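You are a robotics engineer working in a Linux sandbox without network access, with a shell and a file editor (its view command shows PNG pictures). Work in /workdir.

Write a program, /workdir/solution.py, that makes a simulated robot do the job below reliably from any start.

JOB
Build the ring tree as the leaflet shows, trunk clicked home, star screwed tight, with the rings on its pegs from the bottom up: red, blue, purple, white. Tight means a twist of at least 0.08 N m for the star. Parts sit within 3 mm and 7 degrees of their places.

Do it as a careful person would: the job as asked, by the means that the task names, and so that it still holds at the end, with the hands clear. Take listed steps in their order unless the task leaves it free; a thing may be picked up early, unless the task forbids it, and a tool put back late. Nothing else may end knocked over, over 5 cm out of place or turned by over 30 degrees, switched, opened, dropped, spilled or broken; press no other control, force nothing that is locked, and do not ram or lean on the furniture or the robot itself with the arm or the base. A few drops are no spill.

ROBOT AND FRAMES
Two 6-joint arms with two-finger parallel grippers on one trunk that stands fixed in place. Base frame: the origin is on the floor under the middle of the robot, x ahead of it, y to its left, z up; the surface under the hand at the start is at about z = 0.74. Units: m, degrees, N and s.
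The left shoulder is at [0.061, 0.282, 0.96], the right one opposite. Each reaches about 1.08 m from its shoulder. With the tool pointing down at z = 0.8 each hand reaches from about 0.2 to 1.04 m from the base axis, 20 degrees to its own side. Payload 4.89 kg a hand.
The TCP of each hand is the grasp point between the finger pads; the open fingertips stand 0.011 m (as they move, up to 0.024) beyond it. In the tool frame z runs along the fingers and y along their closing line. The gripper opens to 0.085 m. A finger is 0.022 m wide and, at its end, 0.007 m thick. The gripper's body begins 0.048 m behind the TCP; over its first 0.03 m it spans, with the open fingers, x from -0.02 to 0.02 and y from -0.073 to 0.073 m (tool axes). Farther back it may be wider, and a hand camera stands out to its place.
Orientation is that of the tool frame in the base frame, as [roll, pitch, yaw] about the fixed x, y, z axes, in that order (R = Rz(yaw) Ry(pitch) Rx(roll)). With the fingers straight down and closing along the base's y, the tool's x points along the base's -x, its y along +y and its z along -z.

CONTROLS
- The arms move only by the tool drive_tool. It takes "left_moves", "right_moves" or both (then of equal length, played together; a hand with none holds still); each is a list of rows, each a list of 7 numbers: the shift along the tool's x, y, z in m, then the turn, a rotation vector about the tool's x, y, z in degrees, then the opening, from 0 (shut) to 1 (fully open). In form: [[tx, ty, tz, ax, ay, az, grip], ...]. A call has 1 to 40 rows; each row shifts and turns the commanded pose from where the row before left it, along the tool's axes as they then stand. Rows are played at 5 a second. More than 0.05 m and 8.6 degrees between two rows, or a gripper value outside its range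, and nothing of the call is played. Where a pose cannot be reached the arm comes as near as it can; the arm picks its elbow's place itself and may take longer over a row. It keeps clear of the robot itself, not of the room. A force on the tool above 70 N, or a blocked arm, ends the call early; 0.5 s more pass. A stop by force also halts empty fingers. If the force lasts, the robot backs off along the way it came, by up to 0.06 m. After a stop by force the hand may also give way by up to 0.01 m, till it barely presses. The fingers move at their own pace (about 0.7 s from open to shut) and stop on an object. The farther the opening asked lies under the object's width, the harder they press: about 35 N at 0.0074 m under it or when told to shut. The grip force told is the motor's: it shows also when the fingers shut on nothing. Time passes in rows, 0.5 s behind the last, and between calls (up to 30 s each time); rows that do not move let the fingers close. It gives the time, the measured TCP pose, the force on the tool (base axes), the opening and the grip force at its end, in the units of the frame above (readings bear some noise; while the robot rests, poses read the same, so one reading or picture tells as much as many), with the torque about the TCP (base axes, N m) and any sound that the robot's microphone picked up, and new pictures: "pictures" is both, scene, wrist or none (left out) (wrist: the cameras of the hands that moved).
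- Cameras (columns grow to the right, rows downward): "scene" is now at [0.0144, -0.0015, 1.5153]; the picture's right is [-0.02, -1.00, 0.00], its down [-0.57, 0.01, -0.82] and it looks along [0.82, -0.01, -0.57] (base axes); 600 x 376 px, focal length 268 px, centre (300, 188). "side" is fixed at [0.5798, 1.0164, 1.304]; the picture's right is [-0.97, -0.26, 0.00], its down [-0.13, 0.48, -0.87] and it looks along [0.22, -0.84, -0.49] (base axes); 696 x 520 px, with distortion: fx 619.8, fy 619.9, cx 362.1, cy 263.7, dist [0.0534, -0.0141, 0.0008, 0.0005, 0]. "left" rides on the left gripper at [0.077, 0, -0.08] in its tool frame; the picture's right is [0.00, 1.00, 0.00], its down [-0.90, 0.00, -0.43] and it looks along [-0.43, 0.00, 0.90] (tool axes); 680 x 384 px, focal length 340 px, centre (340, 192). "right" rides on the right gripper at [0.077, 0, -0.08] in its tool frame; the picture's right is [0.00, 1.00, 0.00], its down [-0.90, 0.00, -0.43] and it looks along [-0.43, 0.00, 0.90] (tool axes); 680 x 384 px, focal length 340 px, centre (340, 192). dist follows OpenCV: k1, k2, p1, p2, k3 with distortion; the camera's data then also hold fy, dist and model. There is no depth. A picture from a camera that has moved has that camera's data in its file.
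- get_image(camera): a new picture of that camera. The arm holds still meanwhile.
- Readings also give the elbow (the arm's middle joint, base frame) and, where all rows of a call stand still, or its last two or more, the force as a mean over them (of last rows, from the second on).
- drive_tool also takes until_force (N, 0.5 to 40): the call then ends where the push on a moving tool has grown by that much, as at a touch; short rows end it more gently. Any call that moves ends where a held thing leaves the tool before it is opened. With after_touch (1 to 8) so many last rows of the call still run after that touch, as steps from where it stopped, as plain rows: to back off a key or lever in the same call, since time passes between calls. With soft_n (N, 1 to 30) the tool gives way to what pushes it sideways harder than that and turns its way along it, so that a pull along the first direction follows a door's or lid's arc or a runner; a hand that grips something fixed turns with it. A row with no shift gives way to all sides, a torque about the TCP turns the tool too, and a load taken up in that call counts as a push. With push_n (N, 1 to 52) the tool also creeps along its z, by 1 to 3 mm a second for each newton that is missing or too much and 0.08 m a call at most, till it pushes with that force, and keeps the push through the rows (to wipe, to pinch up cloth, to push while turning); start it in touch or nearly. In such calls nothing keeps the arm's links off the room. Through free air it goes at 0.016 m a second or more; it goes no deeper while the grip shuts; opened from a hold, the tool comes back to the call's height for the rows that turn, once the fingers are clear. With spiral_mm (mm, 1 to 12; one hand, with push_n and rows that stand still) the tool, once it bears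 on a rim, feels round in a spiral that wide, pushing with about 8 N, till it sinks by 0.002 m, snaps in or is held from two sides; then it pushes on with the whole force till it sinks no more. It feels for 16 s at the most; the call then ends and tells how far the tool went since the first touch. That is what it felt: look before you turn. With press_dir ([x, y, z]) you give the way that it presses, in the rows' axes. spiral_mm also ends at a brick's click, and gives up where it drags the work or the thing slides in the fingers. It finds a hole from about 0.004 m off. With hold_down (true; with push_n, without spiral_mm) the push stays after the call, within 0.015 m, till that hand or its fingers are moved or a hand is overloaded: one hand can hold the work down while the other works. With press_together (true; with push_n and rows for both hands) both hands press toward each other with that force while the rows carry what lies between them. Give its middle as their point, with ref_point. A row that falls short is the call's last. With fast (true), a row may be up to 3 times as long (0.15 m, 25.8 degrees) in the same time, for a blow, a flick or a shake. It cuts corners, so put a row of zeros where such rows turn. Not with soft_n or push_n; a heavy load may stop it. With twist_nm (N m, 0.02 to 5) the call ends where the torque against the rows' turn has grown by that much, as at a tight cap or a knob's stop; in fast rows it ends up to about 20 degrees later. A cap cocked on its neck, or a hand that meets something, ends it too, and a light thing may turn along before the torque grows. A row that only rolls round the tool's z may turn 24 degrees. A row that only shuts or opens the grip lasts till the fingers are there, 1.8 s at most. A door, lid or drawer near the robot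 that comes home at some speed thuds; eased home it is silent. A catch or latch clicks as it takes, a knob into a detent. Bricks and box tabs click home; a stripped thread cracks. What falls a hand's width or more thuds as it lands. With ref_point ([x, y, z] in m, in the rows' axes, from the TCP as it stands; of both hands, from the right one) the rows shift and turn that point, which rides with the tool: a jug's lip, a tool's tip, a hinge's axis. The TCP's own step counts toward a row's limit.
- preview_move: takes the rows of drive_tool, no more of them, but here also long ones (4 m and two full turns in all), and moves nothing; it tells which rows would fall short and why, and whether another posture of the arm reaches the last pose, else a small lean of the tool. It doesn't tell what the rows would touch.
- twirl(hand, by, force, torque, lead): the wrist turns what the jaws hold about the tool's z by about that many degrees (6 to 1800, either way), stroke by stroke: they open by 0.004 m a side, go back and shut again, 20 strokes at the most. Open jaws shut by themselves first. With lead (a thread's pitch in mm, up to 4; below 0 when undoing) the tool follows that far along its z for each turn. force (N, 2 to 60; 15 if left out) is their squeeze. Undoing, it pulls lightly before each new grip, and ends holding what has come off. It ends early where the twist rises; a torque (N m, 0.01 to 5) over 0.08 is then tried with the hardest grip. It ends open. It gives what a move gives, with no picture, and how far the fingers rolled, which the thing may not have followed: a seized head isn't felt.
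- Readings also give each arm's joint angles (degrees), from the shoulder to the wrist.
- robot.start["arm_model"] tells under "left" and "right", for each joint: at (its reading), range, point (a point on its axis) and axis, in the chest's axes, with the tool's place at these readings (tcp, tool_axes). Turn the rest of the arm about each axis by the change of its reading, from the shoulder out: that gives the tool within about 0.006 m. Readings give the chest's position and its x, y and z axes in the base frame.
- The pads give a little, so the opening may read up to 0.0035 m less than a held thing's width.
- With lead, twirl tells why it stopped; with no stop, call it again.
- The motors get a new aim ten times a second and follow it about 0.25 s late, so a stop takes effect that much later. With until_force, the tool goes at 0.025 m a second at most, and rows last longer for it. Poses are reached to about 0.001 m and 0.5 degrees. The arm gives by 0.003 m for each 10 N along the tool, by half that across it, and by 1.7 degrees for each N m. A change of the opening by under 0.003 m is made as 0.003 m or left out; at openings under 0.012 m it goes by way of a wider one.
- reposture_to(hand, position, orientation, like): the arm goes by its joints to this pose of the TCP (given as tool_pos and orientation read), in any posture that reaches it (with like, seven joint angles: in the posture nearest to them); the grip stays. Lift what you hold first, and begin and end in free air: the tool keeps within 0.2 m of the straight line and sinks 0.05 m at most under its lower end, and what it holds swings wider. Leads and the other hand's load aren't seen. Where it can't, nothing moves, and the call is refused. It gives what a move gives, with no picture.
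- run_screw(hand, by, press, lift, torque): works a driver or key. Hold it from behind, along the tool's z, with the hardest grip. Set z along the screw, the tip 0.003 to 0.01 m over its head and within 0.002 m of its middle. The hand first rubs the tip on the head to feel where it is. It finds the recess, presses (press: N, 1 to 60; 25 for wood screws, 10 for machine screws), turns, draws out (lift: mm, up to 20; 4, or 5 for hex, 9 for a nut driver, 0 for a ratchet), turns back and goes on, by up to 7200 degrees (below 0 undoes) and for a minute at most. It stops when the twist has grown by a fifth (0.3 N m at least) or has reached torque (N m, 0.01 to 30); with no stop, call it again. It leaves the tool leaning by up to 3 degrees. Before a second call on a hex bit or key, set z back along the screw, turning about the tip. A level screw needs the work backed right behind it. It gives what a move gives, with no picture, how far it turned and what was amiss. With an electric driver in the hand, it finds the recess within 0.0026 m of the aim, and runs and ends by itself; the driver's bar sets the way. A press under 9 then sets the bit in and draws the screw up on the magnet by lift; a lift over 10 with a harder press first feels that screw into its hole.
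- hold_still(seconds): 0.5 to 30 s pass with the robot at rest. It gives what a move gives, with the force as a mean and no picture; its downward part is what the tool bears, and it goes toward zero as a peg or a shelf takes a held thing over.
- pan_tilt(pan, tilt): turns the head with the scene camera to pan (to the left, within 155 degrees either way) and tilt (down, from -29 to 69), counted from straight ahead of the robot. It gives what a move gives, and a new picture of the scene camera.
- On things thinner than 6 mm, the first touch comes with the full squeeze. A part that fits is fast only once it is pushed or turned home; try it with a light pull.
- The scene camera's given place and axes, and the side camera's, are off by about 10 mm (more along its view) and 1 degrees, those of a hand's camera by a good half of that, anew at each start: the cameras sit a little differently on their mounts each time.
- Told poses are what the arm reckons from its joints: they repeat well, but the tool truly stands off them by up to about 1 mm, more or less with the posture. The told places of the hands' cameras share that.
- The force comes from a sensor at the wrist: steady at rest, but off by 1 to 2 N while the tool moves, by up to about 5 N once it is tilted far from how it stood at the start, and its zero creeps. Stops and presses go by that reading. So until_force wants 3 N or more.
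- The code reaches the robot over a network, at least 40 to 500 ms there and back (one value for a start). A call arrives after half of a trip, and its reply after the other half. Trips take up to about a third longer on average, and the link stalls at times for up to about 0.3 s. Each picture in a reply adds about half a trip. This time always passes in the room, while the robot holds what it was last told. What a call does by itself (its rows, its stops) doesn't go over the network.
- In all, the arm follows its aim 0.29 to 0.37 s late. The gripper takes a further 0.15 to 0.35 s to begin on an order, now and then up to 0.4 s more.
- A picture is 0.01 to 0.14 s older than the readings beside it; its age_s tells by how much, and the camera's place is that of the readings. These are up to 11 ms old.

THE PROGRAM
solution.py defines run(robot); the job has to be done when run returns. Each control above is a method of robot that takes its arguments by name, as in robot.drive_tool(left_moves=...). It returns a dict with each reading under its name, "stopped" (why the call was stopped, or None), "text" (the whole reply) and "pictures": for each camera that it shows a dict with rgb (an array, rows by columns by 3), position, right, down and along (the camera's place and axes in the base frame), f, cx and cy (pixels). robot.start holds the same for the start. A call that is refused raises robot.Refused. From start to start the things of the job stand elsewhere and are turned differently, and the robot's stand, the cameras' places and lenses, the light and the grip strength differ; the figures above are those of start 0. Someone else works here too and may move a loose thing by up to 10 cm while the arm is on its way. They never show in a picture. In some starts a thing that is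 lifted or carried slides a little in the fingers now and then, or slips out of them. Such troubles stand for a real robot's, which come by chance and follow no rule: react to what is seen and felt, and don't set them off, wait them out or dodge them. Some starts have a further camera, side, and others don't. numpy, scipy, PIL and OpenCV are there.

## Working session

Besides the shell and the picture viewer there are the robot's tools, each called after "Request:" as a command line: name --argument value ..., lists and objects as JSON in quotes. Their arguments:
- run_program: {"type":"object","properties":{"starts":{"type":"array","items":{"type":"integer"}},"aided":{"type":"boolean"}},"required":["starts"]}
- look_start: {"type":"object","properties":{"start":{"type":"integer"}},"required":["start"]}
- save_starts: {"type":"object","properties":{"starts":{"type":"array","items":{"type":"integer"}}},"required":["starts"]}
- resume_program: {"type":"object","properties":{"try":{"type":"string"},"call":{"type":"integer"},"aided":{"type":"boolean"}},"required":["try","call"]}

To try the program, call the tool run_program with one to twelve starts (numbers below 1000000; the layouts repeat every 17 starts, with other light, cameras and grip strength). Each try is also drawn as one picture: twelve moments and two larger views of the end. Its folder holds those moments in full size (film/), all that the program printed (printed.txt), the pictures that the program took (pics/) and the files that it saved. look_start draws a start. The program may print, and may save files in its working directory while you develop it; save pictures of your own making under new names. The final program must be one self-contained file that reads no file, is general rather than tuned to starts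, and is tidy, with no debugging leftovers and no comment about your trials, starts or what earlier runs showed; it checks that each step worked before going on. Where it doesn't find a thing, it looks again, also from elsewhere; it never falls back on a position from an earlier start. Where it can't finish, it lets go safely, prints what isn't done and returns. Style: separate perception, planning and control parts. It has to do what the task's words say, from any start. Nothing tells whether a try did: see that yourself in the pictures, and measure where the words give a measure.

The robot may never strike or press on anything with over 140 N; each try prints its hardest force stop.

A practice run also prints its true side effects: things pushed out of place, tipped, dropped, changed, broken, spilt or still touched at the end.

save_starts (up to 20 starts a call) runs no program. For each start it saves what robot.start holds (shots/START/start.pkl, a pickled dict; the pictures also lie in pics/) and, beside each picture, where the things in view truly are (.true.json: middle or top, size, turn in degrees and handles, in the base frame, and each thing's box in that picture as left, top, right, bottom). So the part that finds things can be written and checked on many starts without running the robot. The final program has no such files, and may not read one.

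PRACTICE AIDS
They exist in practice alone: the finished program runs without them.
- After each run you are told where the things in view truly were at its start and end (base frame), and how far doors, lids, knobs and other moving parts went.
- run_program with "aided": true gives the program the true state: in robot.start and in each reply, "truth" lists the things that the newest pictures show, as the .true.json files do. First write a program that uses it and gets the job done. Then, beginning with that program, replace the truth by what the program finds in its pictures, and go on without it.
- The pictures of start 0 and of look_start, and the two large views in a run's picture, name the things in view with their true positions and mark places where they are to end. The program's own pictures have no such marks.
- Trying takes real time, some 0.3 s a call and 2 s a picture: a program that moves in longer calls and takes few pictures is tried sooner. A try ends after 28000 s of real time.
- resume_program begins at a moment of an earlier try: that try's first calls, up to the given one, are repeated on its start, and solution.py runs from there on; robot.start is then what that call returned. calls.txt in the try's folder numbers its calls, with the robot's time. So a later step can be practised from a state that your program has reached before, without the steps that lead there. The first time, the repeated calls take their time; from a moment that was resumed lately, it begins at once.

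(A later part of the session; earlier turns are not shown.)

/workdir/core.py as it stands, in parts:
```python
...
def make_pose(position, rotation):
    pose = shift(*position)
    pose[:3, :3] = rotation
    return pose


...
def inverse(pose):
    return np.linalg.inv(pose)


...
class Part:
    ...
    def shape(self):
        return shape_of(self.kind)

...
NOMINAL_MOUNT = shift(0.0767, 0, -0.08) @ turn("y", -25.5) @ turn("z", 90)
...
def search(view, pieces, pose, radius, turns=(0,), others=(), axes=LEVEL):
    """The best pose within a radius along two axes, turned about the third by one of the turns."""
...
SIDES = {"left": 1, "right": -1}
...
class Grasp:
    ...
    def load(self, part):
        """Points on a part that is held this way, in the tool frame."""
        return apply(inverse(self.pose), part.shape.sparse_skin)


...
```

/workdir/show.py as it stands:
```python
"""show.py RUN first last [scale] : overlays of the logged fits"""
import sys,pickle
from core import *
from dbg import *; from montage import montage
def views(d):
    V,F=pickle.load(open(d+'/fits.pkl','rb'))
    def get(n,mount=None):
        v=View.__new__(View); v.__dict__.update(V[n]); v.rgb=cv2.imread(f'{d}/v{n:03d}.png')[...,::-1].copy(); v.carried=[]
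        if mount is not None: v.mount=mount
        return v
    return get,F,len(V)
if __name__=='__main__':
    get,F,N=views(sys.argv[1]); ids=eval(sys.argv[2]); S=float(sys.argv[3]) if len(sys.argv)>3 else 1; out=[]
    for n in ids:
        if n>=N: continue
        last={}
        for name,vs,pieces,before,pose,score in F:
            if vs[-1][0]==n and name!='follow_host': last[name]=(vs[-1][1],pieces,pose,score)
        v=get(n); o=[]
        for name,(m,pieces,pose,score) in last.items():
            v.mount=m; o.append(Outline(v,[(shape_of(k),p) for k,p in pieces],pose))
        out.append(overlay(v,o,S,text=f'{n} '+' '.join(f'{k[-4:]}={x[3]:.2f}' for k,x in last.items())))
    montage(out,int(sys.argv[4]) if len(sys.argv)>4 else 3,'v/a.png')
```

```bash
cd /workdir && sed -n 1,75p runs/035_start119/log.txt | cut -c1-260; cat t17.py | head -40
```

```text
   5.6    look l v0 call 3 d(mm)=[ 0.   0.  -0.8] r=[-0.   0.2 -0.3] re [-0.4 -0.2  0.4] w 0.085
   7.9    look l v1 call 5 d(mm)=[0.9 0.9 0.6] r=[ 0.2 -0.2  0.2] re [-0.5 -0.7  0.3] w 0.085
  10.8    look l v2 call 7 d(mm)=[-0.2  0.1  1.1] r=[-0.2  0.2  0.3] re [-0.3 -0.2  0.4] w 0.085
  13.2    look l v3 call 9 d(mm)=[-0.3  0.3 -1.2] r=[ 0.2 -0.3 -0.2] re [-0.5 -0.7  0.7] w 0.085
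  21.0    look r v4 call 12 d(mm)=[  8.1  -1.2 -12. ] r=[-0.1  0.1  0.2] re [-7.9  0.9 12.7] w 0.085
  23.3    look r v5 call 14 d(mm)=[ 2.6 -1.1  2.2] r=[ 0.1  0.1 -0.2] re [-10.8   0.8  10.7] w 0.085
  26.3    look r v6 call 16 d(mm)=[ 0.2  0.1 -0.3] r=[ 0.1  0.  -0.3] re [-10.6   1.   10.6] w 0.085
  28.6    look r v7 call 18 d(mm)=[-2.9 -0.2 -2.8] r=[ 0.1 -0.2  0.1] re [-8.   1.  12.7] w 0.085
  28.6 FOUND v [0, 1, 2, 3, 4, 5, 6, 7] 21 long bough 0.943 0.243 s0.82; longest bough 0.748 0.473 s0.81; short bough 0.893 0.449 s0.80; bead 0.658 0.146 s0.73; bead 0.914 0.076 s0.73; trunk 0.665 -0.122 s0.73; base 0.782 0.178 s0.73; medium bough 0.608 0.440 
  49.8    look r v8 call 20 d(mm)=[-0.9  3.  -0.6] r=[-0.1 -0.1  0.1] re [-8.  -2.2 12.1] w 0.085
  52.2    look r v9 call 22 d(mm)=[-1.5  4.9  2.6] r=[-0.1 -0.   0.1] re [-6.6 -7.6 10.4] w 0.085
  65.1    look l v10 call 25 d(mm)=[0.1 1.  0.3] r=[-0.2 -0.   0.2] re [-0.5 -0.7  0.4] w 0.085
  67.6    look l v11 call 27 d(mm)=[-0.  -0.3  0.4] r=[-0.   0.  -0.2] re [-0.4 -0.6  0.7] w 0.085
  67.6 FOUND v [0, 1, 2, 3, 10, 11, 4, 5, 6, 7, 8, 9] 21 short bough 0.892 0.450 s0.81; long bough 0.941 0.244 s0.81; longest bough 0.748 0.473 s0.75; trunk 0.664 -0.122 s0.72; bead 0.912 0.078 s0.71; bead 0.741 -0.109 s0.69; base 0.781 0.178 s0.69; bead 0.751
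 105.0    look l v12 call 30 d(mm)=[-0.2 -0.2 -0.4] r=[0.1 0.3 0.1] re [-0.2 -0.6  0.3] w 0.085
 105.0 PICK star [0.991 0.033] left tilt 144 cam high at [0.    0.013 0.008] cost 5.6 to [ 0.81  -0.157] call 30
 127.8    look l v13 call 32 d(mm)=[ 0.6 -0.4  0. ] r=[0. 0. 0.] re [-0.9 -0.3  0.3] w 0.0663
 127.8    locate star v [13] sc 0.64 sn 0.60 n 138 d(mm)=[0.8 0.4 0.7] r=[-0.  -0.  -0.1]
 132.3    play l 11 {'until_force': 6.0} stop: None off [-0.   0.8  0.2] z 0.0271 F [ 3.2  0.7 -1. ] Tz -0.340 j6 134 w 0.0663 
 132.3    look l v14 call 34 d(mm)=[-0.2  0.9  0.6] r=[-0.2 -0.2 -0. ] re [-0.7 -0.4 -0.1] w 0.0663
 132.3    presence star v14 0.59 
 134.3    play l 2 {} stop: None off [ 0.  -0.1  0. ] z 0.0275 F [ 3.   0.9 -1.1] Tz -0.320 j6 134 w 0.0316 
 139.8    look l v15 call 38 d(mm)=[ 0.1 -1.6 -0.8] r=[0.4 0.  0.2] re [-0.8  0.1 -0.2] w 0.0316
 139.8    follow_load star v [15] sc 0.54 sn 0.53 n 133 d(mm)=[-0.  -0.2  0. ] r=[-0.  0.  0.]
 142.1    look l v16 call 40 d(mm)=[0.5 0.4 0.3] r=[-0.1 -0.1 -0.3] re [-0.4 -0.3  0.1] w 0.0316
 142.1    follow_load star v [16] sc 0.53 sn 0.48 n 133 d(mm)=[-0.  -0.1  0. ] r=[ 0.  0. -0.]
 145.7    play l 12 {'until_force': 6.0} stop: None off [ 0.1 -0.4  0.5] z 0.0272 F [ 2.2  1.2 -0.2] Tz -0.220 j6 115 w 0.0316 
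 147.4    play l 2 {} stop: None off [ 0.  -0.3 -0.6] z 0.0261 F [ 2.7  1.1 -0.5] Tz -0.240 j6 115 w 0.0663 
 149.6 PICK trunk [ 0.664 -0.122] right tilt 45 cam low at [-0.02 -0.    0.1 ] cost 0.6 to base call 43
 168.1    look r v17 call 46 d(mm)=[-7.4 -2.2 -3.5] r=[-0.1  0.1  0.1] re [ 0.3 -4.1 13.5] w 0.0316
 168.1    locate trunk v [17] sc 0.67 sn 0.64 n 96 d(mm)=[ 0.2 -2.9 -0. ] r=[-0.  -0.  -0.1]
 172.4    play r 11 {'until_force': 6.0} stop: None off [-0.3 -0.9  0.9] z 0.0278 F [-1.1 -0.6  2.4] Tz -0.100 j6 76 w 0.0316 
 172.4    look r v18 call 48 d(mm)=[-0.  -0.7  0.8] r=[-0.1  0.1  0.1] re [ 0.  -4.3 13.6] w 0.0316
 172.4    presence trunk v18 0.40 
 174.4    play r 2 {} stop: None off [0. 0. 0.] z 0.0277 F [-0.7 -0.6  2.4] Tz -0.060 j6 77 w 0.0031 
 176.1    play r 2 {} stop: None off [0. 0. 0.] z 0.0277 F [-0.7 -0.8  2.2] Tz -0.050 j6 77 w 0.0324 
 176.1 TROUBLE the fingers missed the trunk
 178.0 SURVEY call 51 doubted ['trunk']
 185.3    look l v19 call 54 d(mm)=[-1.1 -0.6 -0.4] r=[0.  0.2 0.1] re [-0.7 -0.1  0.3] w 0.085
 187.7    look l v20 call 56 d(mm)=[-0.2  0.2 -0.6] r=[-0.1 -0.1  0.2] re [-0.3 -0.2  0.4] w 0.085
 190.7    look l v21 call 58 d(mm)=[-0.6 -0.   0.4] r=[ 0.2  0.  -0.1] re [-0.3 -0.4  0.5] w 0.085
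 193.0    look l v22 call 60 d(mm)=[-0.1  0.6 -0.3] r=[-0.2  0.2 -0.2] re [-0.3 -0.2  0.8] w 0.085
 200.3    look r v23 call 63 d(mm)=[ 5.7 -1.4 -0.1] r=[-0.4 -0.1  0.1] re [-6.5 -2.6 12.8] w 0.085
 203.0    look r v24 call 65 d(mm)=[2.1 0.8 1. ] r=[ 0.2  0.2 -0. ] re [-9.2 -3.6 11.2] w 0.085
 205.6    look r v25 call 67 d(mm)=[ 1.8 -4.9  0.5] r=[-0.1 -0.   0.1] re [-10.4   1.1  11.3] w 0.085
 208.1    look r v26 call 69 d(mm)=[-3.   0.3 -2.3] r=[ 0.  -0.1  0.1] re [-7.9  1.1 12.8] w 0.085
 208.1    follow_tree base v [22, 21] sc 0.90 sn 0.84 n 296 d(mm)=[-0.1 -0.3 -0.1] r=[ 0.  0. -0.]
 214.7    look r v27 call 71 d(mm)=[ 1.2 -1.2  1.2] r=[ 0.  -0.  -0.1] re [-8.7  1.8 12.1] w 0.085
 214.7    presence ring v27 0.43 [0.  0.  4.1 0.1]
 223.7    look l v28 call 74 d(mm)=[ 1.4  0.1 -0.4] r=[ 0.  -0.1  0. ] re [-0.6 -0.5  0.7] w 0.085
 223.7    presence ring v28 0.77 [0.  2.7 0.  1.7]
 234.2    look r v29 call 77 d(mm)=[0.1 3.  0.2] r=[0.2 0.1 0. ] re [-8.9 -0.8 11.9] w 0.085
 237.3    look r v30 call 79 d(mm)=[-4.6  5.5 -0.5] r=[-0.4  0.1 -0.1] re [-4.5 -6.6 12.1] w 0.085
 241.3    look r v31 call 81 d(mm)=[ 4.5 -8.  -0.1] r=[ 0.1 -0.   0. ] re [-8.9  2.  12.3] w 0.085
 241.3    stray trunk sc 0.70 sn 0.63 share 1.00
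 241.3 HUNT ['trunk'] at [ 0.654 -0.119  0.766] v [29, 30, 31] ('trunk', array([ 0.665, -0.128,  0.747]), 'lean 90') None
 248.8    look r v32 call 83 d(mm)=[-2.  -0.3 -1. ] r=[ 0.1 -0.2 -0.3] re [-6.5  1.6 13.4] w 0.085
 252.0    look r v33 call 85 d(mm)=[-2.2  5.4  0.3] r=[-0.1 -0.1  0.2] re [-5.  -3.3 13.3] w 0.085
 256.0    look r v34 call 87 d(mm)=[ 1.5 -7.   0.5] r=[ 0.  -0.1  0.3] re [-6.3  3.6 13.2] w 0.085
 256.0 SURVEYED missing {}
 256.0 PICK trunk [ 0.665 -0.128] left tilt 68 cam low at [-0.022 -0.     0.096] cost 0.6 to base call 87
 266.9    look l v35 call 90 d(mm)=[-0.4  0.6  0.5] r=[ 0.1 -0.1  0.3] re [-0.4 -0.8  0.5] w 0.032
 266.9    locate trunk v [35] sc 0.91 sn 0.96 n 122 d(mm)=[-0.8 -0.7  0.2] r=[0. 0. 0.]
 271.3    play l 11 {'until_force': 6.0} stop: None off [0.1 0.2 0. ] z 0.0288 F [-0.4 -1.1  1.4] Tz -0.010 j6 -42 w 0.032 
 271.3    look l v36 call 92 d(mm)=[ 0.2 -0.2  0.1] r=[ 0.1 -0.1 -0.2] re [-0.5 -0.5  0.4] w 0.032
 271.3    presence trunk v36 0.82 
 273.3    play l 2 {} stop: None off [-0.1  0.   0.1] z 0.0290 F [-0.6 -0.7  1.9] Tz -0.020 j6 -42 w 0.014 
 279.3    look l v37 call 96 d(mm)=[-0.   0.1 -1.1] r=[-0.2  0.2 -0.2] re [-0.5 -0.4  0.6] w 0.014
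 279.3    follow_load trunk v [37] sc 0.59 sn 0.65 n 67 d(mm)=[-0. -0.  0.] r=[-0.  0.  0.]
 279.3    follow_tree base v [37] sc 0.90 sn 0.89 n 206 d(mm)=[ 0.2 -0.1  0.1] r=[ 0.  0. -0.]
 283.6    look l v38 call 98 d(mm)=[ 0.4  0.2 -0.5] r=[0.  0.1 0.2] re [-0.6 -0.5  0.9] w 0.014
 283.6    follow_load trunk v [38] sc 0.80 sn 0.86 n 67 d(mm)=[ 0.1  0.  -0.1] r=[-0.  -0.1 -0. ]
 283.6    follow_tree base v [38] sc 0.00 sn 0.00 n 0 d(mm)=[0. 0. 0.] r=[0. 0. 0.]
 285.6    look l v39 call 100 d(mm)=[-0.5 -0.3  0.1] r=[0.  0.1 0.2] re [-0.6 -0.4  0.7] w 0.014
 285.6    follow_load trunk v [39] sc 0.79 sn 0.86 n 66 d(mm)=[ 0.1 -0.  -0. ] r=[-0. -0.  0.]
"""offline stray finder: t17.py RUN state views kind"""
import sys,pickle,time
from show import *
np.set_printoptions(precision=3,suppress=True,linewidth=160)
def state(d,name):
    s=pickle.load(open(f'{d}/{name}.pkl','rb'))
    tree,loose=([Part(k,p,sc,v,c) for k,p,c,v,sc in s[n]] for n in ('tree','loose'))
    return Scene(tree,loose,s['leaflet'],ConvexHull(s['area'])),s
if __name__=='__main__':
    d='runs/'+sys.argv[1]; get,F,N=views(d); sc,s=state(d,sys.argv[2]); V=[get(n) for n in eval(sys.argv[3])]; kinds=sys.argv[4].split(',')
    known=[p for p in sc.tree+sc.loose if p.kind not in kinds]
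    out=[]
    for kind in kinds:
        things=as_things(known)+[(shape_of('leaflet'),sc.leaflet@turn('y',LEAFLET_LEAN))]
        t=time.time()
        C=stray_clouds(V,paint_of(kind),things,np.r_[sc.area.min_bound-.12,TABLE_Z+.002],np.r_[sc.area.max_bound+.12,TABLE_Z+.07])
        print('t',time.time()-t,[(len(c),c.mean(0),np.ptp(c,axis=0)) for c in C[:3]]); t=time.time()
        c=C[0]; near=sorted([v for v in V if v.shows(c.mean(0))],key=lambda v:np.linalg.norm(v.project(c.mean(0))-v.centre))[:3]
        f=fit_stray(near,kind,c,things); print(kind,'t',time.time()-t,f.score,f.snug,f.share,Part(kind,f.pose).middle,lean(f.pose))
        known.append(Part(kind,f.pose))
        out+=[overlay(v,[Outline(v,alone(kind),f.pose,things)],1.6,40) for v in near]
    montage(out,3,'v/a.png')
```

Request:
save_starts --starts '[119,5020,5021,5022,5023,5024,5025,5026,5027,5028,5029,5030,5031,5032,5033,5034,5035,5036,5037,5038]'

```text
shots/119: start.pkl, pics/000_scene.true.json, pics/000_right.true.json, pics/000_left.true.json, pics/000_side.true.json
shots/5020: start.pkl, pics/000_scene.true.json, pics/000_right.true.json, pics/000_left.true.json, pics/000_side.true.json
shots/5021: start.pkl, pics/000_scene.true.json, pics/000_right.true.json, pics/000_left.true.json, pics/000_side.true.json
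shots/5022: start.pkl, pics/000_scene.true.json, pics/000_right.true.json, pics/000_left.true.json, pics/000_side.true.json
shots/5023: start.pkl, pics/000_scene.true.json, pics/000_right.true.json, pics/000_left.true.json, pics/000_side.true.json
shots/5024: start.pkl, pics/000_scene.true.json, pics/000_right.true.json, pics/000_left.true.json, pics/000_side.true.json
shots/5025: start.pkl, pics/000_scene.true.json, pics/000_right.true.json, pics/000_left.true.json, pics/000_side.true.json
shots/5026: start.pkl, pics/000_scene.true.json, pics/000_right.true.json, pics/000_left.true.json, pics/000_side.true.json
shots/5027: start.pkl, pics/000_scene.true.json, pics/000_right.true.json, pics/000_left.true.json, pics/000_side.true.json
shots/5028: start.pkl, pics/000_scene.true.json, pics/000_right.true.json, pics/000_left.true.json, pics/000_side.true.json
shots/5029: start.pkl, pics/000_scene.true.json, pics/000_right.true.json, pics/000_left.true.json, pics/000_side.true.json
shots/5030: start.pkl, pics/000_scene.true.json, pics/000_right.true.json, pics/000_left.true.json, pics/000_side.true.json
shots/5031: start.pkl, pics/000_scene.true.json, pics/000_right.true.json, pics/000_left.true.json, pics/000_side.true.json
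shots/5032: start.pkl, pics/000_scene.true.json, pics/000_right.true.json, pics/000_left.true.json, pics/000_side.true.json
shots/5033: start.pkl, pics/000_scene.true.json, pics/000_right.true.json, pics/000_left.true.json, pics/000_side.true.json
shots/5034: start.pkl, pics/000_scene.true.json, pics/000_right.true.json, pics/000_left.true.json, pics/000_side.true.json
shots/5035: start.pkl, pics/000_scene.true.json, pics/000_right.true.json, pics/000_left.true.json, pics/000_side.true.json
shots/5036: start.pkl, pics/000_scene.true.json, pics/000_right.true.json, pics/000_left.true.json, pics/000_side.true.json
shots/5037: start.pkl, pics/000_scene.true.json, pics/000_right.true.json, pics/000_left.true.json, pics/000_side.true.json
shots/5038: start.pkl, pics/000_scene.true.json, pics/000_right.true.json, pics/000_left.true.json, pics/000_side.true.json
```

```bash
cd /workdir && grep -n "NOMINAL_MOUNT" -r src; grep -n -A62 "^class View" src/p2_perception.py; grep -n -A75 "^def calibrate_on_fingers" src/p2_perception.py
```

```text
src/p2_perception.py:37:        self.tool = make_pose(picture["position"], axes) @ inverse(NOMINAL_MOUNT)
src/p1_geometry.py:312:NOMINAL_MOUNT = shift(0.0767, 0, -0.08) @ turn("y", -25.5) @ turn("z", 90)
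src/p5_control.py:19:        self.mount = NOMINAL_MOUNT
src/p4_grasps.py:41:        from_lens = np.linalg.norm(apply(inverse(grasp.pose @ NOMINAL_MOUNT), shape_of(kind).skin), axis=1).min()
30:class View:
31-    """A picture of a hand's camera, with the tool's pose and opening at that time."""
32-
33-    carried = ()
34-
35-    def __init__(self, picture, opening, mount):
36-        axes = Rotation.from_matrix(np.c_[picture["right"], picture["down"], picture["along"]]).as_matrix()
37-        self.tool = make_pose(picture["position"], axes) @ inverse(NOMINAL_MOUNT)
38-        self.mount = mount
39-        self.opening = round(opening, 3)
40-        self.rgb = np.asarray(picture["rgb"])
41-        self.focal = picture["f"]
42-        self.centre = np.array([picture["cx"], picture["cy"]]) - 0.5
43-        self.size = np.array(self.rgb.shape[1::-1])
44-
45-    @property
46-    def camera(self):
47-        return self.tool @ self.mount
48-
49-    @property
50-    def riders(self):
51-        """The hand and what it carries, each as (shape, pose)."""
52-        return [(hand_shape(self.opening), self.tool), *self.carried]
53-
54-    def project(self, points):
55-        local = apply(inverse(self.camera), points)
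56-        return local[..., :2] / np.maximum(local[..., 2:], 1e-3) * self.focal + self.centre
57-
58-    def rays(self, pixels):
59-        return np.c_[(pixels - self.centre) / self.focal, np.ones(len(pixels))]
60-
61-    def on_plane(self, pixels, height):
62-        """Where the rays through the pixels meet a level plane."""
63-        camera = self.camera
64-        rays = self.rays(np.atleast_2d(pixels)) @ camera[:3, :3].T
65-        return camera[:3, 3] + rays * ((height - camera[2, 3]) / np.minimum(rays[:, 2:], -1e-3))
66-
67-    def contains(self, pixels, margin=3):
68-        return np.all((pixels > margin) & (pixels < self.size - 1 - margin), axis=-1)
69-
70-    def shows(self, point):
71-        """Whether a point lies in the picture, near enough to make out a part there."""
72-        return bool(self.contains(self.project(point))) and np.linalg.norm(point - self.camera[:3, 3]) < 0.65
73-
74-    @cached_property
75-    def smooth(self):
76-        return cv2.GaussianBlur(self.rgb.astype(np.float32), (0, 0), 0.7)
77-
78-    @cached_property
79-    def tint(self):
80-        """Log red/green, log blue/green and brightness, each relative to the white table."""
81-        logs = np.log(self.smooth + 6)
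82-        chroma = logs[..., [0, 2]] - logs[..., 1:2]
83-        light = self.smooth.mean(axis=2)
84-        pale = np.abs(chroma).max(axis=2) < 0.3
85-        white = pale & (light >= np.percentile(light[pale], 60)) if pale.any() else ~pale
86-        return np.dstack([chroma - np.median(chroma[white], axis=0), light / np.median(light[white])])
87-
88-    @cached_property
89-    def likeness(self):
90-        """For each paint, how much each pixel looks like it (0 to 1)."""
91-        red, blue, light = np.moveaxis(self.tint, 2, 0)
92-        warm = ramp(red, -0.1, 0.05) * ramp(red + 0.5 * blue, 0.65, 0.4)
767:def calibrate_on_fingers(views):
768-    """Roughly places the camera on the hand, from where the open fingers show."""
769-    matches = []
770-    for view, side in itertools.product(views, (1, -1)):
771-        outline = pad_outline(view, side)
772-        offset, score = outline.best_shift(0.014, view.camera[:3, :2].T)
773-        if score > GOOD_SCORE:
774-            pixels = view.project(apply(view.tool, outline.points) + offset)
775-            matches.append((view, (outline.points, outline.normals, pixels, score)))
776-    fit_mount(views, matches, scale=3.0)
777-    for reach in (4, 2):
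778-        fit_mount(views, match_pads(views, reach), scale=reach / 3)
779-    return views[0].mount
780-
781-
782-def calibrate_on_base(views, base_poses):
783-    """Places the camera on the hand from views of the base, given its pose in each; also returns the base's fit."""
784-    base, matches = base_poses[0], []
785-    for view, pose in zip(views, base_poses):
786-        pose = min((pose @ twin for twin in symmetries("base")), key=lambda other: angle_between(base, other))
787-        matches.append((view, Outline(view, alone("base"), pose).match(pose, 3)))
788-    for reach in (4, 2, 1.5):
789-        base = fit_mount(views, match_pads(views, reach), matches, base, reach / 3)
790-        matches = [(view, Outline(view, alone("base"), base).match(base, reach)) for view in views]
791-    return views[0].mount, judge(views, alone("base"), base)
```

```bash
cd /workdir && cat > t38.py <<'E'
import pickle,sys,os,numpy as np
from core import *
np.set_printoptions(precision=1,suppress=True,linewidth=200)
for n in sorted(os.listdir('shots'),key=int):
    s=pickle.load(open(f'shots/{n}/start.pkl','rb')); out=[]
    for side in SIDES:
        p=s['pictures'][side]
        tool=make_pose(s[side+'_tool_pos'],Rotation.from_euler('xyz',s[side+'_orientation'],degrees=True).as_matrix())
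        cam=make_pose(p['position'],Rotation.from_matrix(np.c_[p['right'],p['down'],p['along']]).as_matrix())
        m=inverse(tool)@cam
        out.append(f"{(m-NOMINAL_MOUNT)[:3,3]*1000} {Rotation.from_matrix(m[:3,:3]@NOMINAL_MOUNT[:3,:3].T).as_rotvec(degrees=True)} f{p['f']:.0f} {p['cx']},{p['cy']} {p['rgb'].shape[:2]} {[k for k in p if k not in ('rgb','position','right','down','along','f','cx','cy','age_s')]}")
    print(n,*out)
E
python3 t38.py; for d in runs/0{27,28,29,31,32,35}_*; do awk -v d=$d '/look [lr] /{match($0,/re \[[^]]*\]/); s=substr($0,RSTART+4,RLENGTH-5); n=split(s,a," "); m=sqrt(a[1]^2+a[2]^2+a[3]^2); t[$3]+=m; c[$3]++} END{if(c["l"]&&c["r"]) printf "%s l%.1f r%.1f; ", substr(d,6), t["l"]/c["l"], t["r"]/c["r"]}' $d/log.txt; done
```

```text
0 [0.3 0.6 0.4] [ 0.1 -0.  -0. ] f340 340.0,192.0 (384, 680) [] [-0.9 -0.1 -0.2] [ 0.1 -0.  -0.1] f340 340.0,192.0 (384, 680) []
1 [-0.3 -0.3  0.3] [-0.  0.  0.] f340 340.0,192.0 (384, 680) [] [ 1.  -0.6 -0.4] [-0.1  0.   0. ] f340 340.0,192.0 (384, 680) []
2 [-0.  -0.9  0.6] [-0.  -0.1  0. ] f340 340.0,192.0 (384, 680) [] [ 1.7  0.2 -0.5] [-0.  -0.1  0. ] f340 340.0,192.0 (384, 680) []
3 [ 0.6 -0.6  0.5] [-0.1  0.1 -0. ] f340 340.0,192.0 (384, 680) [] [ 1.3  0.5 -0.4] [-0.1  0.  -0. ] f340 340.0,192.0 (384, 680) []
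4 [-0.3  0.3  0.3] [ 0.  -0.   0.1] f340 340.0,192.0 (384, 680) [] [ 0.2 -1.1 -0.6] [0. 0. 0.] f340 340.0,192.0 (384, 680) []
5 [1.2 0.6 0.4] [ 0. -0.  0.] f340 340.0,192.0 (384, 680) [] [-1.   0.9 -0.6] [-0.  0. -0.] f340 340.0,192.0 (384, 680) []
6 [-0.3  0.3  0.4] [ 0.   0.2 -0.2] f340 340.0,192.0 (384, 680) [] [-0.8 -0.5 -0.4] [ 0.   0.1 -0.1] f340 340.0,192.0 (384, 680) []
7 [ 0.  -0.6  0.3] [-0.  -0.  -0.1] f340 340.0,192.0 (384, 680) [] [ 1.7 -0.3 -0.4] [-0.1 -0.  -0.1] f340 340.0,192.0 (384, 680) []
8 [-0.6  0.7  0.9] [-0.   0.1  0. ] f340 340.0,192.0 (384, 680) [] [-0.6 -1.2 -0.4] [-0.   0.1  0. ] f340 340.0,192.0 (384, 680) []
9 [-0.3 -0.5  0.7] [ 0.1 -0.  -0. ] f340 340.0,192.0 (384, 680) [] [ 1.5 -0.2 -0.4] [ 0.1 -0.  -0. ] f340 340.0,192.0 (384, 680) []
10 [-0.5  0.5  0.4] [-0.   0.1  0. ] f340 340.0,192.0 (384, 680) [] [-0.4 -1.2 -0.7] [0. 0. 0.] f340 340.0,192.0 (384, 680) []
11 [-0.7  0.7  0.4] [-0.   0.   0.1] f340 340.0,192.0 (384, 680) [] [-0.4 -1.2 -0.5] [-0.1  0.  -0. ] f340 340.0,192.0 (384, 680) []
12 [ 0.6 -0.6  0.2] [ 0.1 -0.  -0.1] f340 340.0,192.0 (384, 680) [] [ 1.   1.  -0.3] [ 0.1  0.  -0.1] f340 340.0,192.0 (384, 680) []
13 [-0.1  0.9  0.6] [-0.1 -0.1 -0. ] f340 340.0,192.0 (384, 680) [] [-0.5 -0.5 -0.6] [-0.1 -0.2  0.1] f340 340.0,192.0 (384, 680) []
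14 [-0.9 -0.5  0.5] [ 0.  0. -0.] f340 340.0,192.0 (384, 680) [] [ 0.7 -1.1 -0.6] [0. 0. 0.] f340 340.0,192.0 (384, 680) []
15 [-0.3 -0.7  0.7] [0.1 0.  0. ] f340 340.0,192.0 (384, 680) [] [ 1.5 -0.5 -0.6] [0. 0. 0.] f340 340.0,192.0 (384, 680) []
16 [ 0.9 -0.6  0.6] [-0.  0. -0.] f340 340.0,192.0 (384, 680) [] [ 0.6  1.1 -0.4] [-0. -0. -0.] f340 340.0,192.0 (384, 680) []
116 [ 0.1 -0.8  0.1] [ 0.1  0.  -0. ] f340 340.0,192.0 (384, 680) [] [ 1.2  0.1 -0.7] [ 0.2  0.1 -0.1] f340 340.0,192.0 (384, 680) []
119 [-0.3  0.4  0.3] [0.  0.1 0. ] f340 340.0,192.0 (384, 680) [] [-7.1 -1.  12.9] [0.  0.1 0. ] f340 340.0,192.0 (384, 680) []
5000 [0.8 0.8 0.1] [-0.   0.1  0. ] f340 340.0,192.0 (384, 680) [] [-0.7  0.7 -0.4] [-0.  0. -0.] f340 340.0,192.0 (384, 680) []
5001 [-0.7  0.1  0.2] [0.1 0.  0. ] f340 340.0,192.0 (384, 680) [] [ 0.2 -1.1 -0.4] [ 0.  -0.   0.1] f340 340.0,192.0 (384, 680) []
5002 [-0.2 -0.9  0.5] [ 0.1 -0.  -0.1] f340 340.0,192.0 (384, 680) [] [ 1.2 -0.5 -0.6] [ 0.1  0.  -0.1] f340 340.0,192.0 (384, 680) []
5003 [0.3 1.  0.6] [-0.1 -0.   0. ] f340 340.0,192.0 (384, 680) [] [-0.7 -0.3 -0.2] [-0.1 -0.   0. ] f340 340.0,192.0 (384, 680) []
5004 [ 1.3 -0.2  0.8] [-0.1 -0.  -0.1] f340 340.0,192.0 (384, 680) [] [ 0.6  1.5 -0.8] [-0.1 -0.  -0. ] f340 340.0,192.0 (384, 680) []
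5005 [1.2 0.  0.6] [ 0. -0.  0.] f340 340.0,192.0 (384, 680) [] [-0.   1.2 -0.5] [ 0. -0.  0.] f340 340.0,192.0 (384, 680) []
5006 [ 1.2 -0.1  0.3] [0.  0.  0.1] f340 340.0,192.0 (384, 680) [] [ 0.1  1.7 -0.9] [0.  0.1 0.1] f340 340.0,192.0 (384, 680) []
5007 [ 1.8 -0.5  0.9] [-0. -0.  0.] f340 340.0,192.0 (384, 680) [] [ 0.7  1.2 -0.9] [-0.  0.  0.] f340 340.0,192.0 (384, 680) []
5008 [ 0.9 -0.6  0.2] [-0.  -0.1  0.1] f340 340.0,192.0 (384, 680) [] [ 0.9  0.7 -0.5] [-0.  -0.   0.1] f340 340.0,192.0 (384, 680) []
5009 [ 0.8 -0.7  0.4] [ 0. -0.  0.] f340 340.0,192.0 (384, 680) [] [ 1.   0.6 -0.6] [ 0.  0. -0.] f340 340.0,192.0 (384, 680) []
5010 [ 1.2 -0.3  0.3] [0.  0.2 0. ] f340 340.0,192.0 (384, 680) [] [ 0.5  1.4 -0.5] [-0.   0.1  0. ] f340 340.0,192.0 (384, 680) []
5011 [0.7 0.4 0.4] [0.1 0.1 0.1] f340 340.0,192.0 (384, 680) [] [-0.4  0.9 -0.4] [0.  0.1 0.1] f340 340.0,192.0 (384, 680) []
5012 [-0.6  0.2  0.5] [-0.1  0.1  0. ] f340 340.0,192.0 (384, 680) [] [-0.1 -0.9 -0.4] [0.  0.1 0. ] f340 340.0,192.0 (384, 680) []
5013 [-0.6 -0.4  0.5] [-0.   0.1 -0.1] f340 340.0,192.0 (384, 680) [] [ 0.4 -1.2 -0.5] [-0.   0.1  0. ] f340 340.0,192.0 (384, 680) []
5014 [1.  0.2 0.3] [0.  0.1 0. ] f340 340.0,192.0 (384, 680) [] [ 0.1  1.1 -0. ] [-0.   0.1  0. ] f340 340.0,192.0 (384, 680) []
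5015 [-0.4  0.2  0.3] [-0.  -0.1 -0. ] f340 340.0,192.0 (384, 680) [] [ 0.2 -0.7 -0.5] [-0.  -0.1 -0. ] f340 340.0,192.0 (384, 680) []
5016 [0.3 0.7 0.4] [-0.  -0.1  0. ] f340 340.0,192.0 (384, 680) [] [-0.8  0.2 -0.4] [ 0.  -0.1  0. ] f340 340.0,192.0 (384, 680) []
5017 [0.1 0.7 0.3] [ 0.1  0.2 -0.1] f340 340.0,192.0 (384, 680) [] [-0.8 -0.8 -0.6] [ 0.   0.2 -0.1] f340 340.0,192.0 (384, 680) []
5018 [0.4 1.  0.5] [-0.1  0.   0. ] f340 340.0,192.0 (384, 680) [] [-0.9  0.  -0.9] [-0.1  0.   0.1] f340 340.0,192.0 (384, 680) []
5019 [ 1.  -0.1  0.6] [-0.   0.1  0.1] f340 340.0,192.0 (384, 680) [] [-0.1  1.2 -0.5] [-0.1 -0.   0.1] f340 340.0,192.0 (384, 680) []
5020 [ 1.3 -0.1  0.4] [-0.1 -0.1  0. ] f340 340.0,192.0 (384, 680) [] [ 0.1  1.3 -0.6] [-0.1 -0.1  0.1] f340 340.0,192.0 (384, 680) []
5021 [-0.2 -0.7  0.8] [0.1 0.1 0.1] f340 340.0,192.0 (384, 680) [] [ 1.5 -0.7 -0.6] [0.1 0.1 0.1] f340 340.0,192.0 (384, 680) []
5022 [ 1.  -0.6  0.6] [0.  0.1 0. ] f340 340.0,192.0 (384, 680) [] [ 1.   1.4 -0.8] [0.1 0.1 0. ] f340 340.0,192.0 (384, 680) []
5023 [-0.   0.7  0.4] [0.1 0.1 0. ] f340 340.0,192.0 (384, 680) [] [-0.6 -0.4 -0.4] [0.  0.1 0.1] f340 340.0,192.0 (384, 680) []
5024 [ 1.2 -0.3  0.7] [-0. -0. -0.] f340 340.0,192.0 (384, 680) [] [ 0.1  1.4 -0.6] [-0.  -0.1 -0. ] f340 340.0,192.0 (384, 680) []
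5025 [1.2 0.3 0.4] [ 0. -0. -0.] f340 340.0,192.0 (384, 680) [] [-0.2  1.5 -0.7] [-0. -0. -0.] f340 340.0,192.0 (384, 680) []
5026 [-0.1  0.3  2.2] [-0.1  0.  -0. ] f340 340.0,192.0 (384, 680) [] [-0.1  1.3 -0.5] [-0.  0.  0.] f340 340.0,192.0 (384, 680) []
5027 [ 0.5 -0.6  0.3] [-0.   0.  -0.1] f340 340.0,192.0 (384, 680) [] [ 1.3  0.2 -0.6] [-0.1  0.  -0.1] f340 340.0,192.0 (384, 680) []
5028 [-0.7  0.   0.3] [-0. -0. -0.] f340 340.0,192.0 (384, 680) [] [ 0.4 -1.4 -0.8] [-0.1 -0.  -0.1] f340 340.0,192.0 (384, 680) []
5029 [ 0.3 -0.7  0.5] [0.  0.1 0.1] f340 340.0,192.0 (384, 680) [] [ 1.3  0.6 -0.4] [0.  0.1 0.1] f340 340.0,192.0 (384, 680) []
5030 [ 1.3 -0.5  0.7] [ 0.  -0.   0.1] f340 340.0,192.0 (384, 680) [] [ 1.   1.2 -0.6] [-0.  0.  0.] f340 340.0,192.0 (384, 680) []
5031 [-0.6 -0.8  0.5] [-0.  -0.   0.1] f340 340.0,192.0 (384, 680) [] [ 1.5 -0.8 -0.7] [ 0.  -0.1 -0. ] f340 340.0,192.0 (384, 680) []
5032 [ 1.2 -0.   0.8] [-0.   0.  -0.1] f340 340.0,192.0 (384, 680) [] [-0.1  1.4 -0.4] [-0.  0. -0.] f340 340.0,192.0 (384, 680) []
5033 [-0.3 -0.1  0.7] [ 0.1 -0.   0. ] f340 340.0,192.0 (384, 680) [] [ 3.2 -0.8  0.6] [ 0.  0. -0.] f340 340.0,192.0 (384, 680) []
5034 [-0.7  0.3  0.2] [ 0.   0.1 -0. ] f340 340.0,192.0 (384, 680) [] [ 0.2 -1.3 -0.5] [ 0.  0. -0.] f340 340.0,192.0 (384, 680) []
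5035 [-0.  -1.1  0.5] [-0.  -0.   0.1] f340 340.0,192.0 (384, 680) [] [ 1.3 -0.2 -0.8] [ 0.  -0.   0.1] f340 340.0,192.0 (384, 680) []
5036 [0.1 0.9 0.7] [-0.  -0.1  0. ] f340 340.0,192.0 (384, 680) [] [-1.  -0.3 -0.6] [-0.  -0.1 -0. ] f340 340.0,192.0 (384, 680) []
5037 [ 0.6 -0.6  0.5] [-0.  0. -0.] f340 340.0,192.0 (384, 680) [] [ 0.9  0.8 -0.1] [-0.  0.  0.] f340 340.0,192.0 (384, 680) []
5038 [-0.   0.8  0.4] [-0.  0.  0.] f340 340.0,192.0 (384, 680) [] [-1.3 -0.4 -0.8] [-0.1 -0.   0. ] f340 340.0,192.0 (384, 680) []
027_start34 l1.3 r1.8; 027_start36 l1.3 r1.4; 027_start38 l0.9 r1.4; 027_start41 l1.0 r1.5; 027_start43 l1.2 r1.7; 027_start46 l1.4 r1.3; 027_start48 l0.7 r1.2; 027_start49 l0.7 r1.0; 028_start52 l1.3 r1.6; 028_start53 l1.2 r1.7; 028_start54 l1.0 r1.7; 028_start56 l1.1 r1.8; 028_start57 l1.2 r1.1; 028_start59 l0.9 r1.2; 028_start61 l0.8 r2.8; 028_start62 l1.1 r1.1; 028_start64 l1.0 r1.7; 028_start67 l1.0 r0.8; 029_start68 l0.9 r1.3; 029_start72 l1.1 r1.6; 029_start74 l1.2 r1.4; 029_start75 l1.3 r1.4; 029_start76 l0.9 r1.3; 029_start77 l0.9 r1.3; 029_start80 l1.8 r1.3; 029_start82 l1.0 r1.2; 029_start83 l1.4 r1.7; 029_start84 l1.0 r1.6; 031_start100 l0.9 r1.0; 031_start101 l0.8 r1.5; 031_start86 l1.0 r1.4; 031_start87 l0.9 r1.1; 031_start88 l1.2 r1.7; 031_start90 l1.2 r1.5; 031_start92 l1.1 r1.6; 031_start94 l1.0 r1.2; 031_start95 l1.0 r1.5; 031_start96 l1.4 r1.4; 031_start97 l1.2 r1.3; 031_start98 l0.8 r1.3; 032_start102 l0.9 r1.2; 032_start103 l1.1 r1.1; 032_start105 l1.2 r1.5; 032_start106 l1.4 r1.4; 032_start108 l0.8 r1.0; 032_start109 l0.9 r1.2; 032_start110 l1.3 r1.5; 032_start112 l3.3 r1.2; 032_start113 l1.0 r1.5; 032_start114 l1.1 r1.1; 032_start117 l0.8 r1.2; 035_start11 l1.0 r1.3; 035_start116 l1.0 r1.4; 035_start118 l1.0 r1.0; 035_start119 l0.9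 r14.9; 035_start120 l1.0 r1.6; 035_start121 l1.3 r1.6; 035_start122 l0.9 r1.1; 035_start123 l1.5 r1.7; 035_start124 l1.5 r1.7; 035_start125 l1.0 r1.4; 035_start126 l0.9 r1.2; 035_start127 l0.9 r1.1; 
```

```bash
cd /workdir && cat > t39.py <<'E'
import pickle,sys,re,glob,numpy as np
np.set_printoptions(precision=1,suppress=True,linewidth=200)
def data(d):
    V,_=pickle.load(open(d+'/fits.pkl','rb')); out={'l':[],'r':[]}
    for line in open(d+'/log.txt'):
        m=re.search(r'look (\w) v(\d+) .* re \[([^]]*)\]',line)
        if m: out[m[1]].append((V[int(m[2])]['tool'][:3,:3],-np.array(m[3].split(),float)))
    return out
def fit(L):
    A=np.concatenate([np.c_[np.eye(3),R] for R,_ in L]); y=np.concatenate([e for _,e in L])
    x=np.linalg.lstsq(A,y,rcond=None)[0]; return x,np.std(A@x-y),np.sqrt(np.diag(np.linalg.inv(A.T@A+1e-9*np.eye(6))))
if __name__=='__main__':
  D=[]
  for d in sorted(glob.glob('runs/03[125]_*'))+['runs/028_start61','runs/029_start80']:
    try: o=data(d)
    except Exception as e: continue
    s=d[5:]
    for k in 'lr':
        if len(o[k])<6: continue
        x,r,c=fit(o[k]); x6,_,c6=fit(o[k][:6]); D.append(x[3:])
        s+=f" |{k} n{len(o[k])} b{x[:3]} d{x[3:]} r{r:.2f} d6{x6[3:]}"
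    print(s)
  print(np.median(D,axis=0)*10, c6)
E
python3 t39.py
```

```text
031_start100 |l n119 b[-0.1  0.7 -0.4] d[ 0.2 -0.1  0. ] r0.16 d6[-0.   0.1 -0.2] |r n29 b[ 1.1 -0.1  0.5] d[0.2 0.1 0.1] r0.15 d6[-0.1 -0.  -0. ]
031_start101 |l n132 b[ 0.7  0.3 -0.3] d[ 0.2 -0.1  0.1] r0.15 d6[ 0.   0.4 -0.4] |r n6 b[ 0.4 -1.3  0.9] d[ 0.4 -0.   0.3] r0.11 d6[ 0.4 -0.   0.3]
031_start86 |l n127 b[ 0.2 -0.8 -0.4] d[ 0.3 -0.   0.1] r0.16 d6[0.4 0.7 1.2] |r n29 b[-1.1 -0.3  0.6] d[0.2 0.1 0.1] r0.16 d6[0.3 0.1 0.4]
031_start87 |l n132 b[ 0.2  0.7 -0.4] d[0.2 0.  0.1] r0.19 d6[-0.  -0.6 -0.6] |r n49 b[ 0.9 -0.6  0.6] d[ 0.3 -0.   0.2] r0.16 d6[ 0.1 -0.5 -0.7]
031_start88 |l n117 b[ 0.5  1.  -0.5] d[ 0.2 -0.1  0. ] r0.18 d6[-0.3 -0.8 -0.9] |r n16 b[ 1.3 -1.   0.9] d[0.2 0.1 0.2] r0.16 d6[0.7 0.5 1.3]
031_start90 |l n113 b[-0.9 -0.3 -0.5] d[0.3 0.2 0.1] r0.17 d6[ 0.4 -0.2  0.3] |r n35 b[-0.4  1.3  0.7] d[0.3 0.1 0.2] r0.16 d6[ 0.2 -0.3  0.1]
031_start92 |l n107 b[-0.1 -0.9 -0.5] d[0.3 0.  0. ] r0.16 d6[0.4 0.4 0. ] |r n39 b[-1.4  0.5  0.7] d[ 0.2 -0.1  0.1] r0.17 d6[0.7 0.1 1.4]
031_start94 |l n92 b[ 0.1  0.8 -0.4] d[0.2 0.  0. ] r0.16 d6[0.2 0.2 0.5] |r n37 b[ 1.2 -0.2  0.5] d[ 0.2 -0.  -0.1] r0.15 d6[0.2 0.1 0.5]
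031_start95 |l n79 b[ 0.9 -0.3 -0.5] d[0.3 0.  0.1] r0.18 d6[ 0.2 -0.2  0. ] |r n92 b[-0.6 -1.2  0.7] d[0.3 0.1 0.1] r0.17 d6[ 0.2  0.2 -0.5]
031_start96 |l n58 b[ 0.2  1.1 -0.5] d[0.3 0.1 0.2] r0.17 d6[ 0.2 -0.  -0.1] |r n43 b[ 1.5 -0.5  0.7] d[0.3 0.2 0.1] r0.17 d6[-0.2 -0.1 -0.3]
031_start97 |l n74 b[-0.6  0.7 -0.3] d[0.3 0.  0.2] r0.16 d6[-0.5 -0.4 -0.5] |r n83 b[1.  0.9 0.7] d[ 0.2 -0.  -0. ] r0.15 d6[ 0.2  0.  -0.1]
031_start98 |l n131 b[ 0.4  0.7 -0.3] d[ 0.3 -0.1  0. ] r0.18 d6[-0.  -0.3 -0.4] |r n20 b[ 0.9 -0.5  0.8] d[ 0.2 -0.2  0.3] r0.17 d6[ 0.4 -0.4  0.6]
032_start102 |l n99 b[ 0.1 -0.7 -0.3] d[ 0.2 -0.   0.1] r0.15 d6[ 0.6 -0.   0.8] |r n38 b[-1.  -0.1  0.5] d[0.2 0.  0.1] r0.14 d6[0.3 0.1 0.6]
032_start103 |l n116 b[-0.8  0.1 -0.4] d[ 0.2 -0.1  0. ] r0.17 d6[ 0.6 -0.6  0.3] |r n17 b[0.3 1.2 0.4] d[ 0.2 -0.2 -0.2] r0.15 d6[-0.  -0.1  0.1]
032_start105 |l n123 b[-0.5 -0.6 -0.3] d[ 0.3 -0.1  0.2] r0.19 d6[0.7 0.3 1.3] |r n22 b[-0.9  1.1  0.7] d[ 0.2 -0.3  0. ] r0.21 d6[-0.4 -0.6 -2. ]
032_start106 |l n77 b[ 0.   1.  -0.7] d[ 0.2  0.2 -0.1] r0.16 d6[ 0.5  0.2 -0.5] |r n59 b[ 1.4 -0.2  0.7] d[0.2 0.1 0.1] r0.17 d6[-0.  -0.  -0.6]
032_start108 |l n96 b[ 0.6  0.1 -0.2] d[0.2 0.1 0.1] r0.18 d6[0.3 1.1 1.2] |r n51 b[ 0.  -1.   0.4] d[0.2 0.1 0. ] r0.19 d6[0.3 0.5 1.3]
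032_start109 |l n101 b[-0.3 -0.5 -0.4] d[ 0.2 -0.1  0. ] r0.16 d6[-0.3 -0.  -0.5] |r n41 b[-0.8  0.6  0.5] d[ 0.3 -0.   0. ] r0.16 d6[-0.  -0.2 -0.5]
032_start110 |l n119 b[-0.7  0.6 -0.4] d[0.3 0.  0.1] r0.16 d6[0.1 0.2 0.3] |r n19 b[1.2 0.9 0.6] d[ 0.2  0.2 -0.1] r0.14 d6[-0.2  0.  -0.4]
032_start112 |l n121 b[-0.8 -0.1 -0.4] d[-1.1  0.1  3. ] r0.16 d6[-0.9 -0.3  2.1] |r n90 b[-0.1  1.1  0.5] d[0.2 0.  0.1] r0.17 d6[0.4 0.2 0. ]
032_start113 |l n78 b[-0.7 -0.5 -0.3] d[0.3 0.1 0.2] r0.17 d6[0.4 0.4 0.3] |r n64 b[-0.5  1.2  0.7] d[0.3 0.1 0.1] r0.14 d6[ 0.   0.4 -0.5]
032_start114 |l n71 b[-0.6  0.4 -0.4] d[0.3 0.  0. ] r0.18 d6[0.2 0.1 0.6] |r n68 b[0.9 0.7 0.5] d[0.2 0.1 0. ] r0.15 d6[0.3 0.2 0.3]
032_start116
032_start117 |l n143 b[ 0.2 -0.7 -0.3] d[ 0.2 -0.1  0. ] r0.17 d6[ 0.4 -0.6 -0.2] |r n39 b[-0.9 -0.   0.5] d[ 0.2 -0.   0. ] r0.16 d6[-0.  -0.7 -0.9]
035_start11 |l n100 b[ 0.7  0.4 -0.5] d[0.2 0.  0. ] r0.15 d6[-0.1 -0.   0.4] |r n75 b[ 0.4 -1.1  0.6] d[ 0.2 -0.   0.2] r0.18 d6[ 0.4 -0.3  1.3]
035_start116 |l n98 b[-0.  -0.9 -0.4] d[0.2 0.  0.1] r0.17 d6[0.3 0.2 0.7] |r n53 b[-1.2  0.1  0.5] d[0.3 0.  0.1] r0.16 d6[0.8 0.2 0.6]
035_start118 |l n155 b[ 0.1  0.8 -0.3] d[0.2 0.1 0.1] r0.16 d6[-0.2  0.4  1.3] |r n18 b[ 1.1 -0.3  0.1] d[ 0.1  0.2 -0.3] r0.20 d6[ 0.  -0.3 -0.8]
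035_start119 |l n209 b[ 0.6  0.4 -0.3] d[ 0.3 -0.   0.1] r0.16 d6[ 0.3 -0.1 -0.2] |r n202 b[ 0.5 -1.   0.6] d[-6.4  0.1 13.7] r0.16 d6[-6.1  0.3 15. ]
035_start120 |l n110 b[ 0.5 -0.7 -0.4] d[ 0.3 -0.   0.1] r0.17 d6[ 0.7 -0.4 -0.1] |r n17 b[-1.2 -0.5  0.8] d[0.3 0.  0.3] r0.18 d6[-0.1 -0.3 -0.9]
035_start121 |l n112 b[-0.2 -0.9 -0.5] d[ 0.2 -0.1  0.1] r0.17 d6[ 0.2 -0.6 -0.9] |r n26 b[-1.4  0.3  0.8] d[ 0.3 -0.1  0.2] r0.15 d6[ 0.3 -0.3  0.2]
035_start122 |l n112 b[ 0.3  0.6 -0.4] d[0.2 0.  0.1] r0.17 d6[-0.1  0.3 -0.3] |r n15 b[ 0.8 -0.7  0.6] d[0.3 0.  0.2] r0.19 d6[ 0.2 -0.3  0.4]
035_start123 |l n100 b[-0.9  0.6 -0.5] d[0.2 0.1 0.1] r0.16 d6[ 0.2 -0.   0.3] |r n84 b[1.  1.3 0.8] d[ 0.2  0.1 -0. ] r0.17 d6[ 0.   0.2 -1.4]
035_start124 |l n136 b[ 0.9 -0.4 -0.5] d[ 1.3 -0.1  0.5] r0.16 d6[ 1.7 -0.6  0.2] |r n61 b[-0.9 -1.   0.8] d[ 0.2 -0.1  0. ] r0.17 d6[0.2 0.2 0.9]
035_start125 |l n87 b[ 0.8  0.3 -0.4] d[0.3 0.  0.2] r0.17 d6[0.1 0.  0. ] |r n47 b[ 0.1 -1.1  0.5] d[ 0.3 -0.2 -0. ] r0.17 d6[ 0.2 -0.1 -0.3]
035_start126 |l n99 b[-0.3 -0.7 -0.3] d[0.2 0.1 0.1] r0.18 d6[ 0.3  0.4 -0.7] |r n36 b[-0.8  0.5  0.4] d[0.2 0.  0.1] r0.16 d6[ 0.2 -0.  -0.1]
035_start127 |l n142 b[ 0.2  0.7 -0.4] d[ 0.2 -0.   0.1] r0.17 d6[ 0.3 -0.1  0.1] |r n55 b[ 1.  -0.6  0.5] d[0.2 0.1 0.1] r0.15 d6[0.4 0.2 0.8]
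028_start61 |l n83 b[ 0.1 -0.7 -0.2] d[ 0.3 -0.   0.1] r0.17 d6[ 0.2 -0.1  0.3] |r n78 b[-0.9 -0.1  0.6] d[2.3 0.  1.1] r0.17 d6[ 2.3 -0.3  0.7]
029_start80 |l n89 b[-0.2 -0.6 -0.4] d[1.3 0.  0.5] r0.16 d6[ 1.2 -0.3 -0.2] |r n86 b[-0.9  0.5  0.6] d[0.2 0.1 0. ] r0.16 d6[-0.1 -0.1 -0.5]
[2.4 0.1 0.8] [1.3 1.5 3.8 1.6 1.5 3.7]
```

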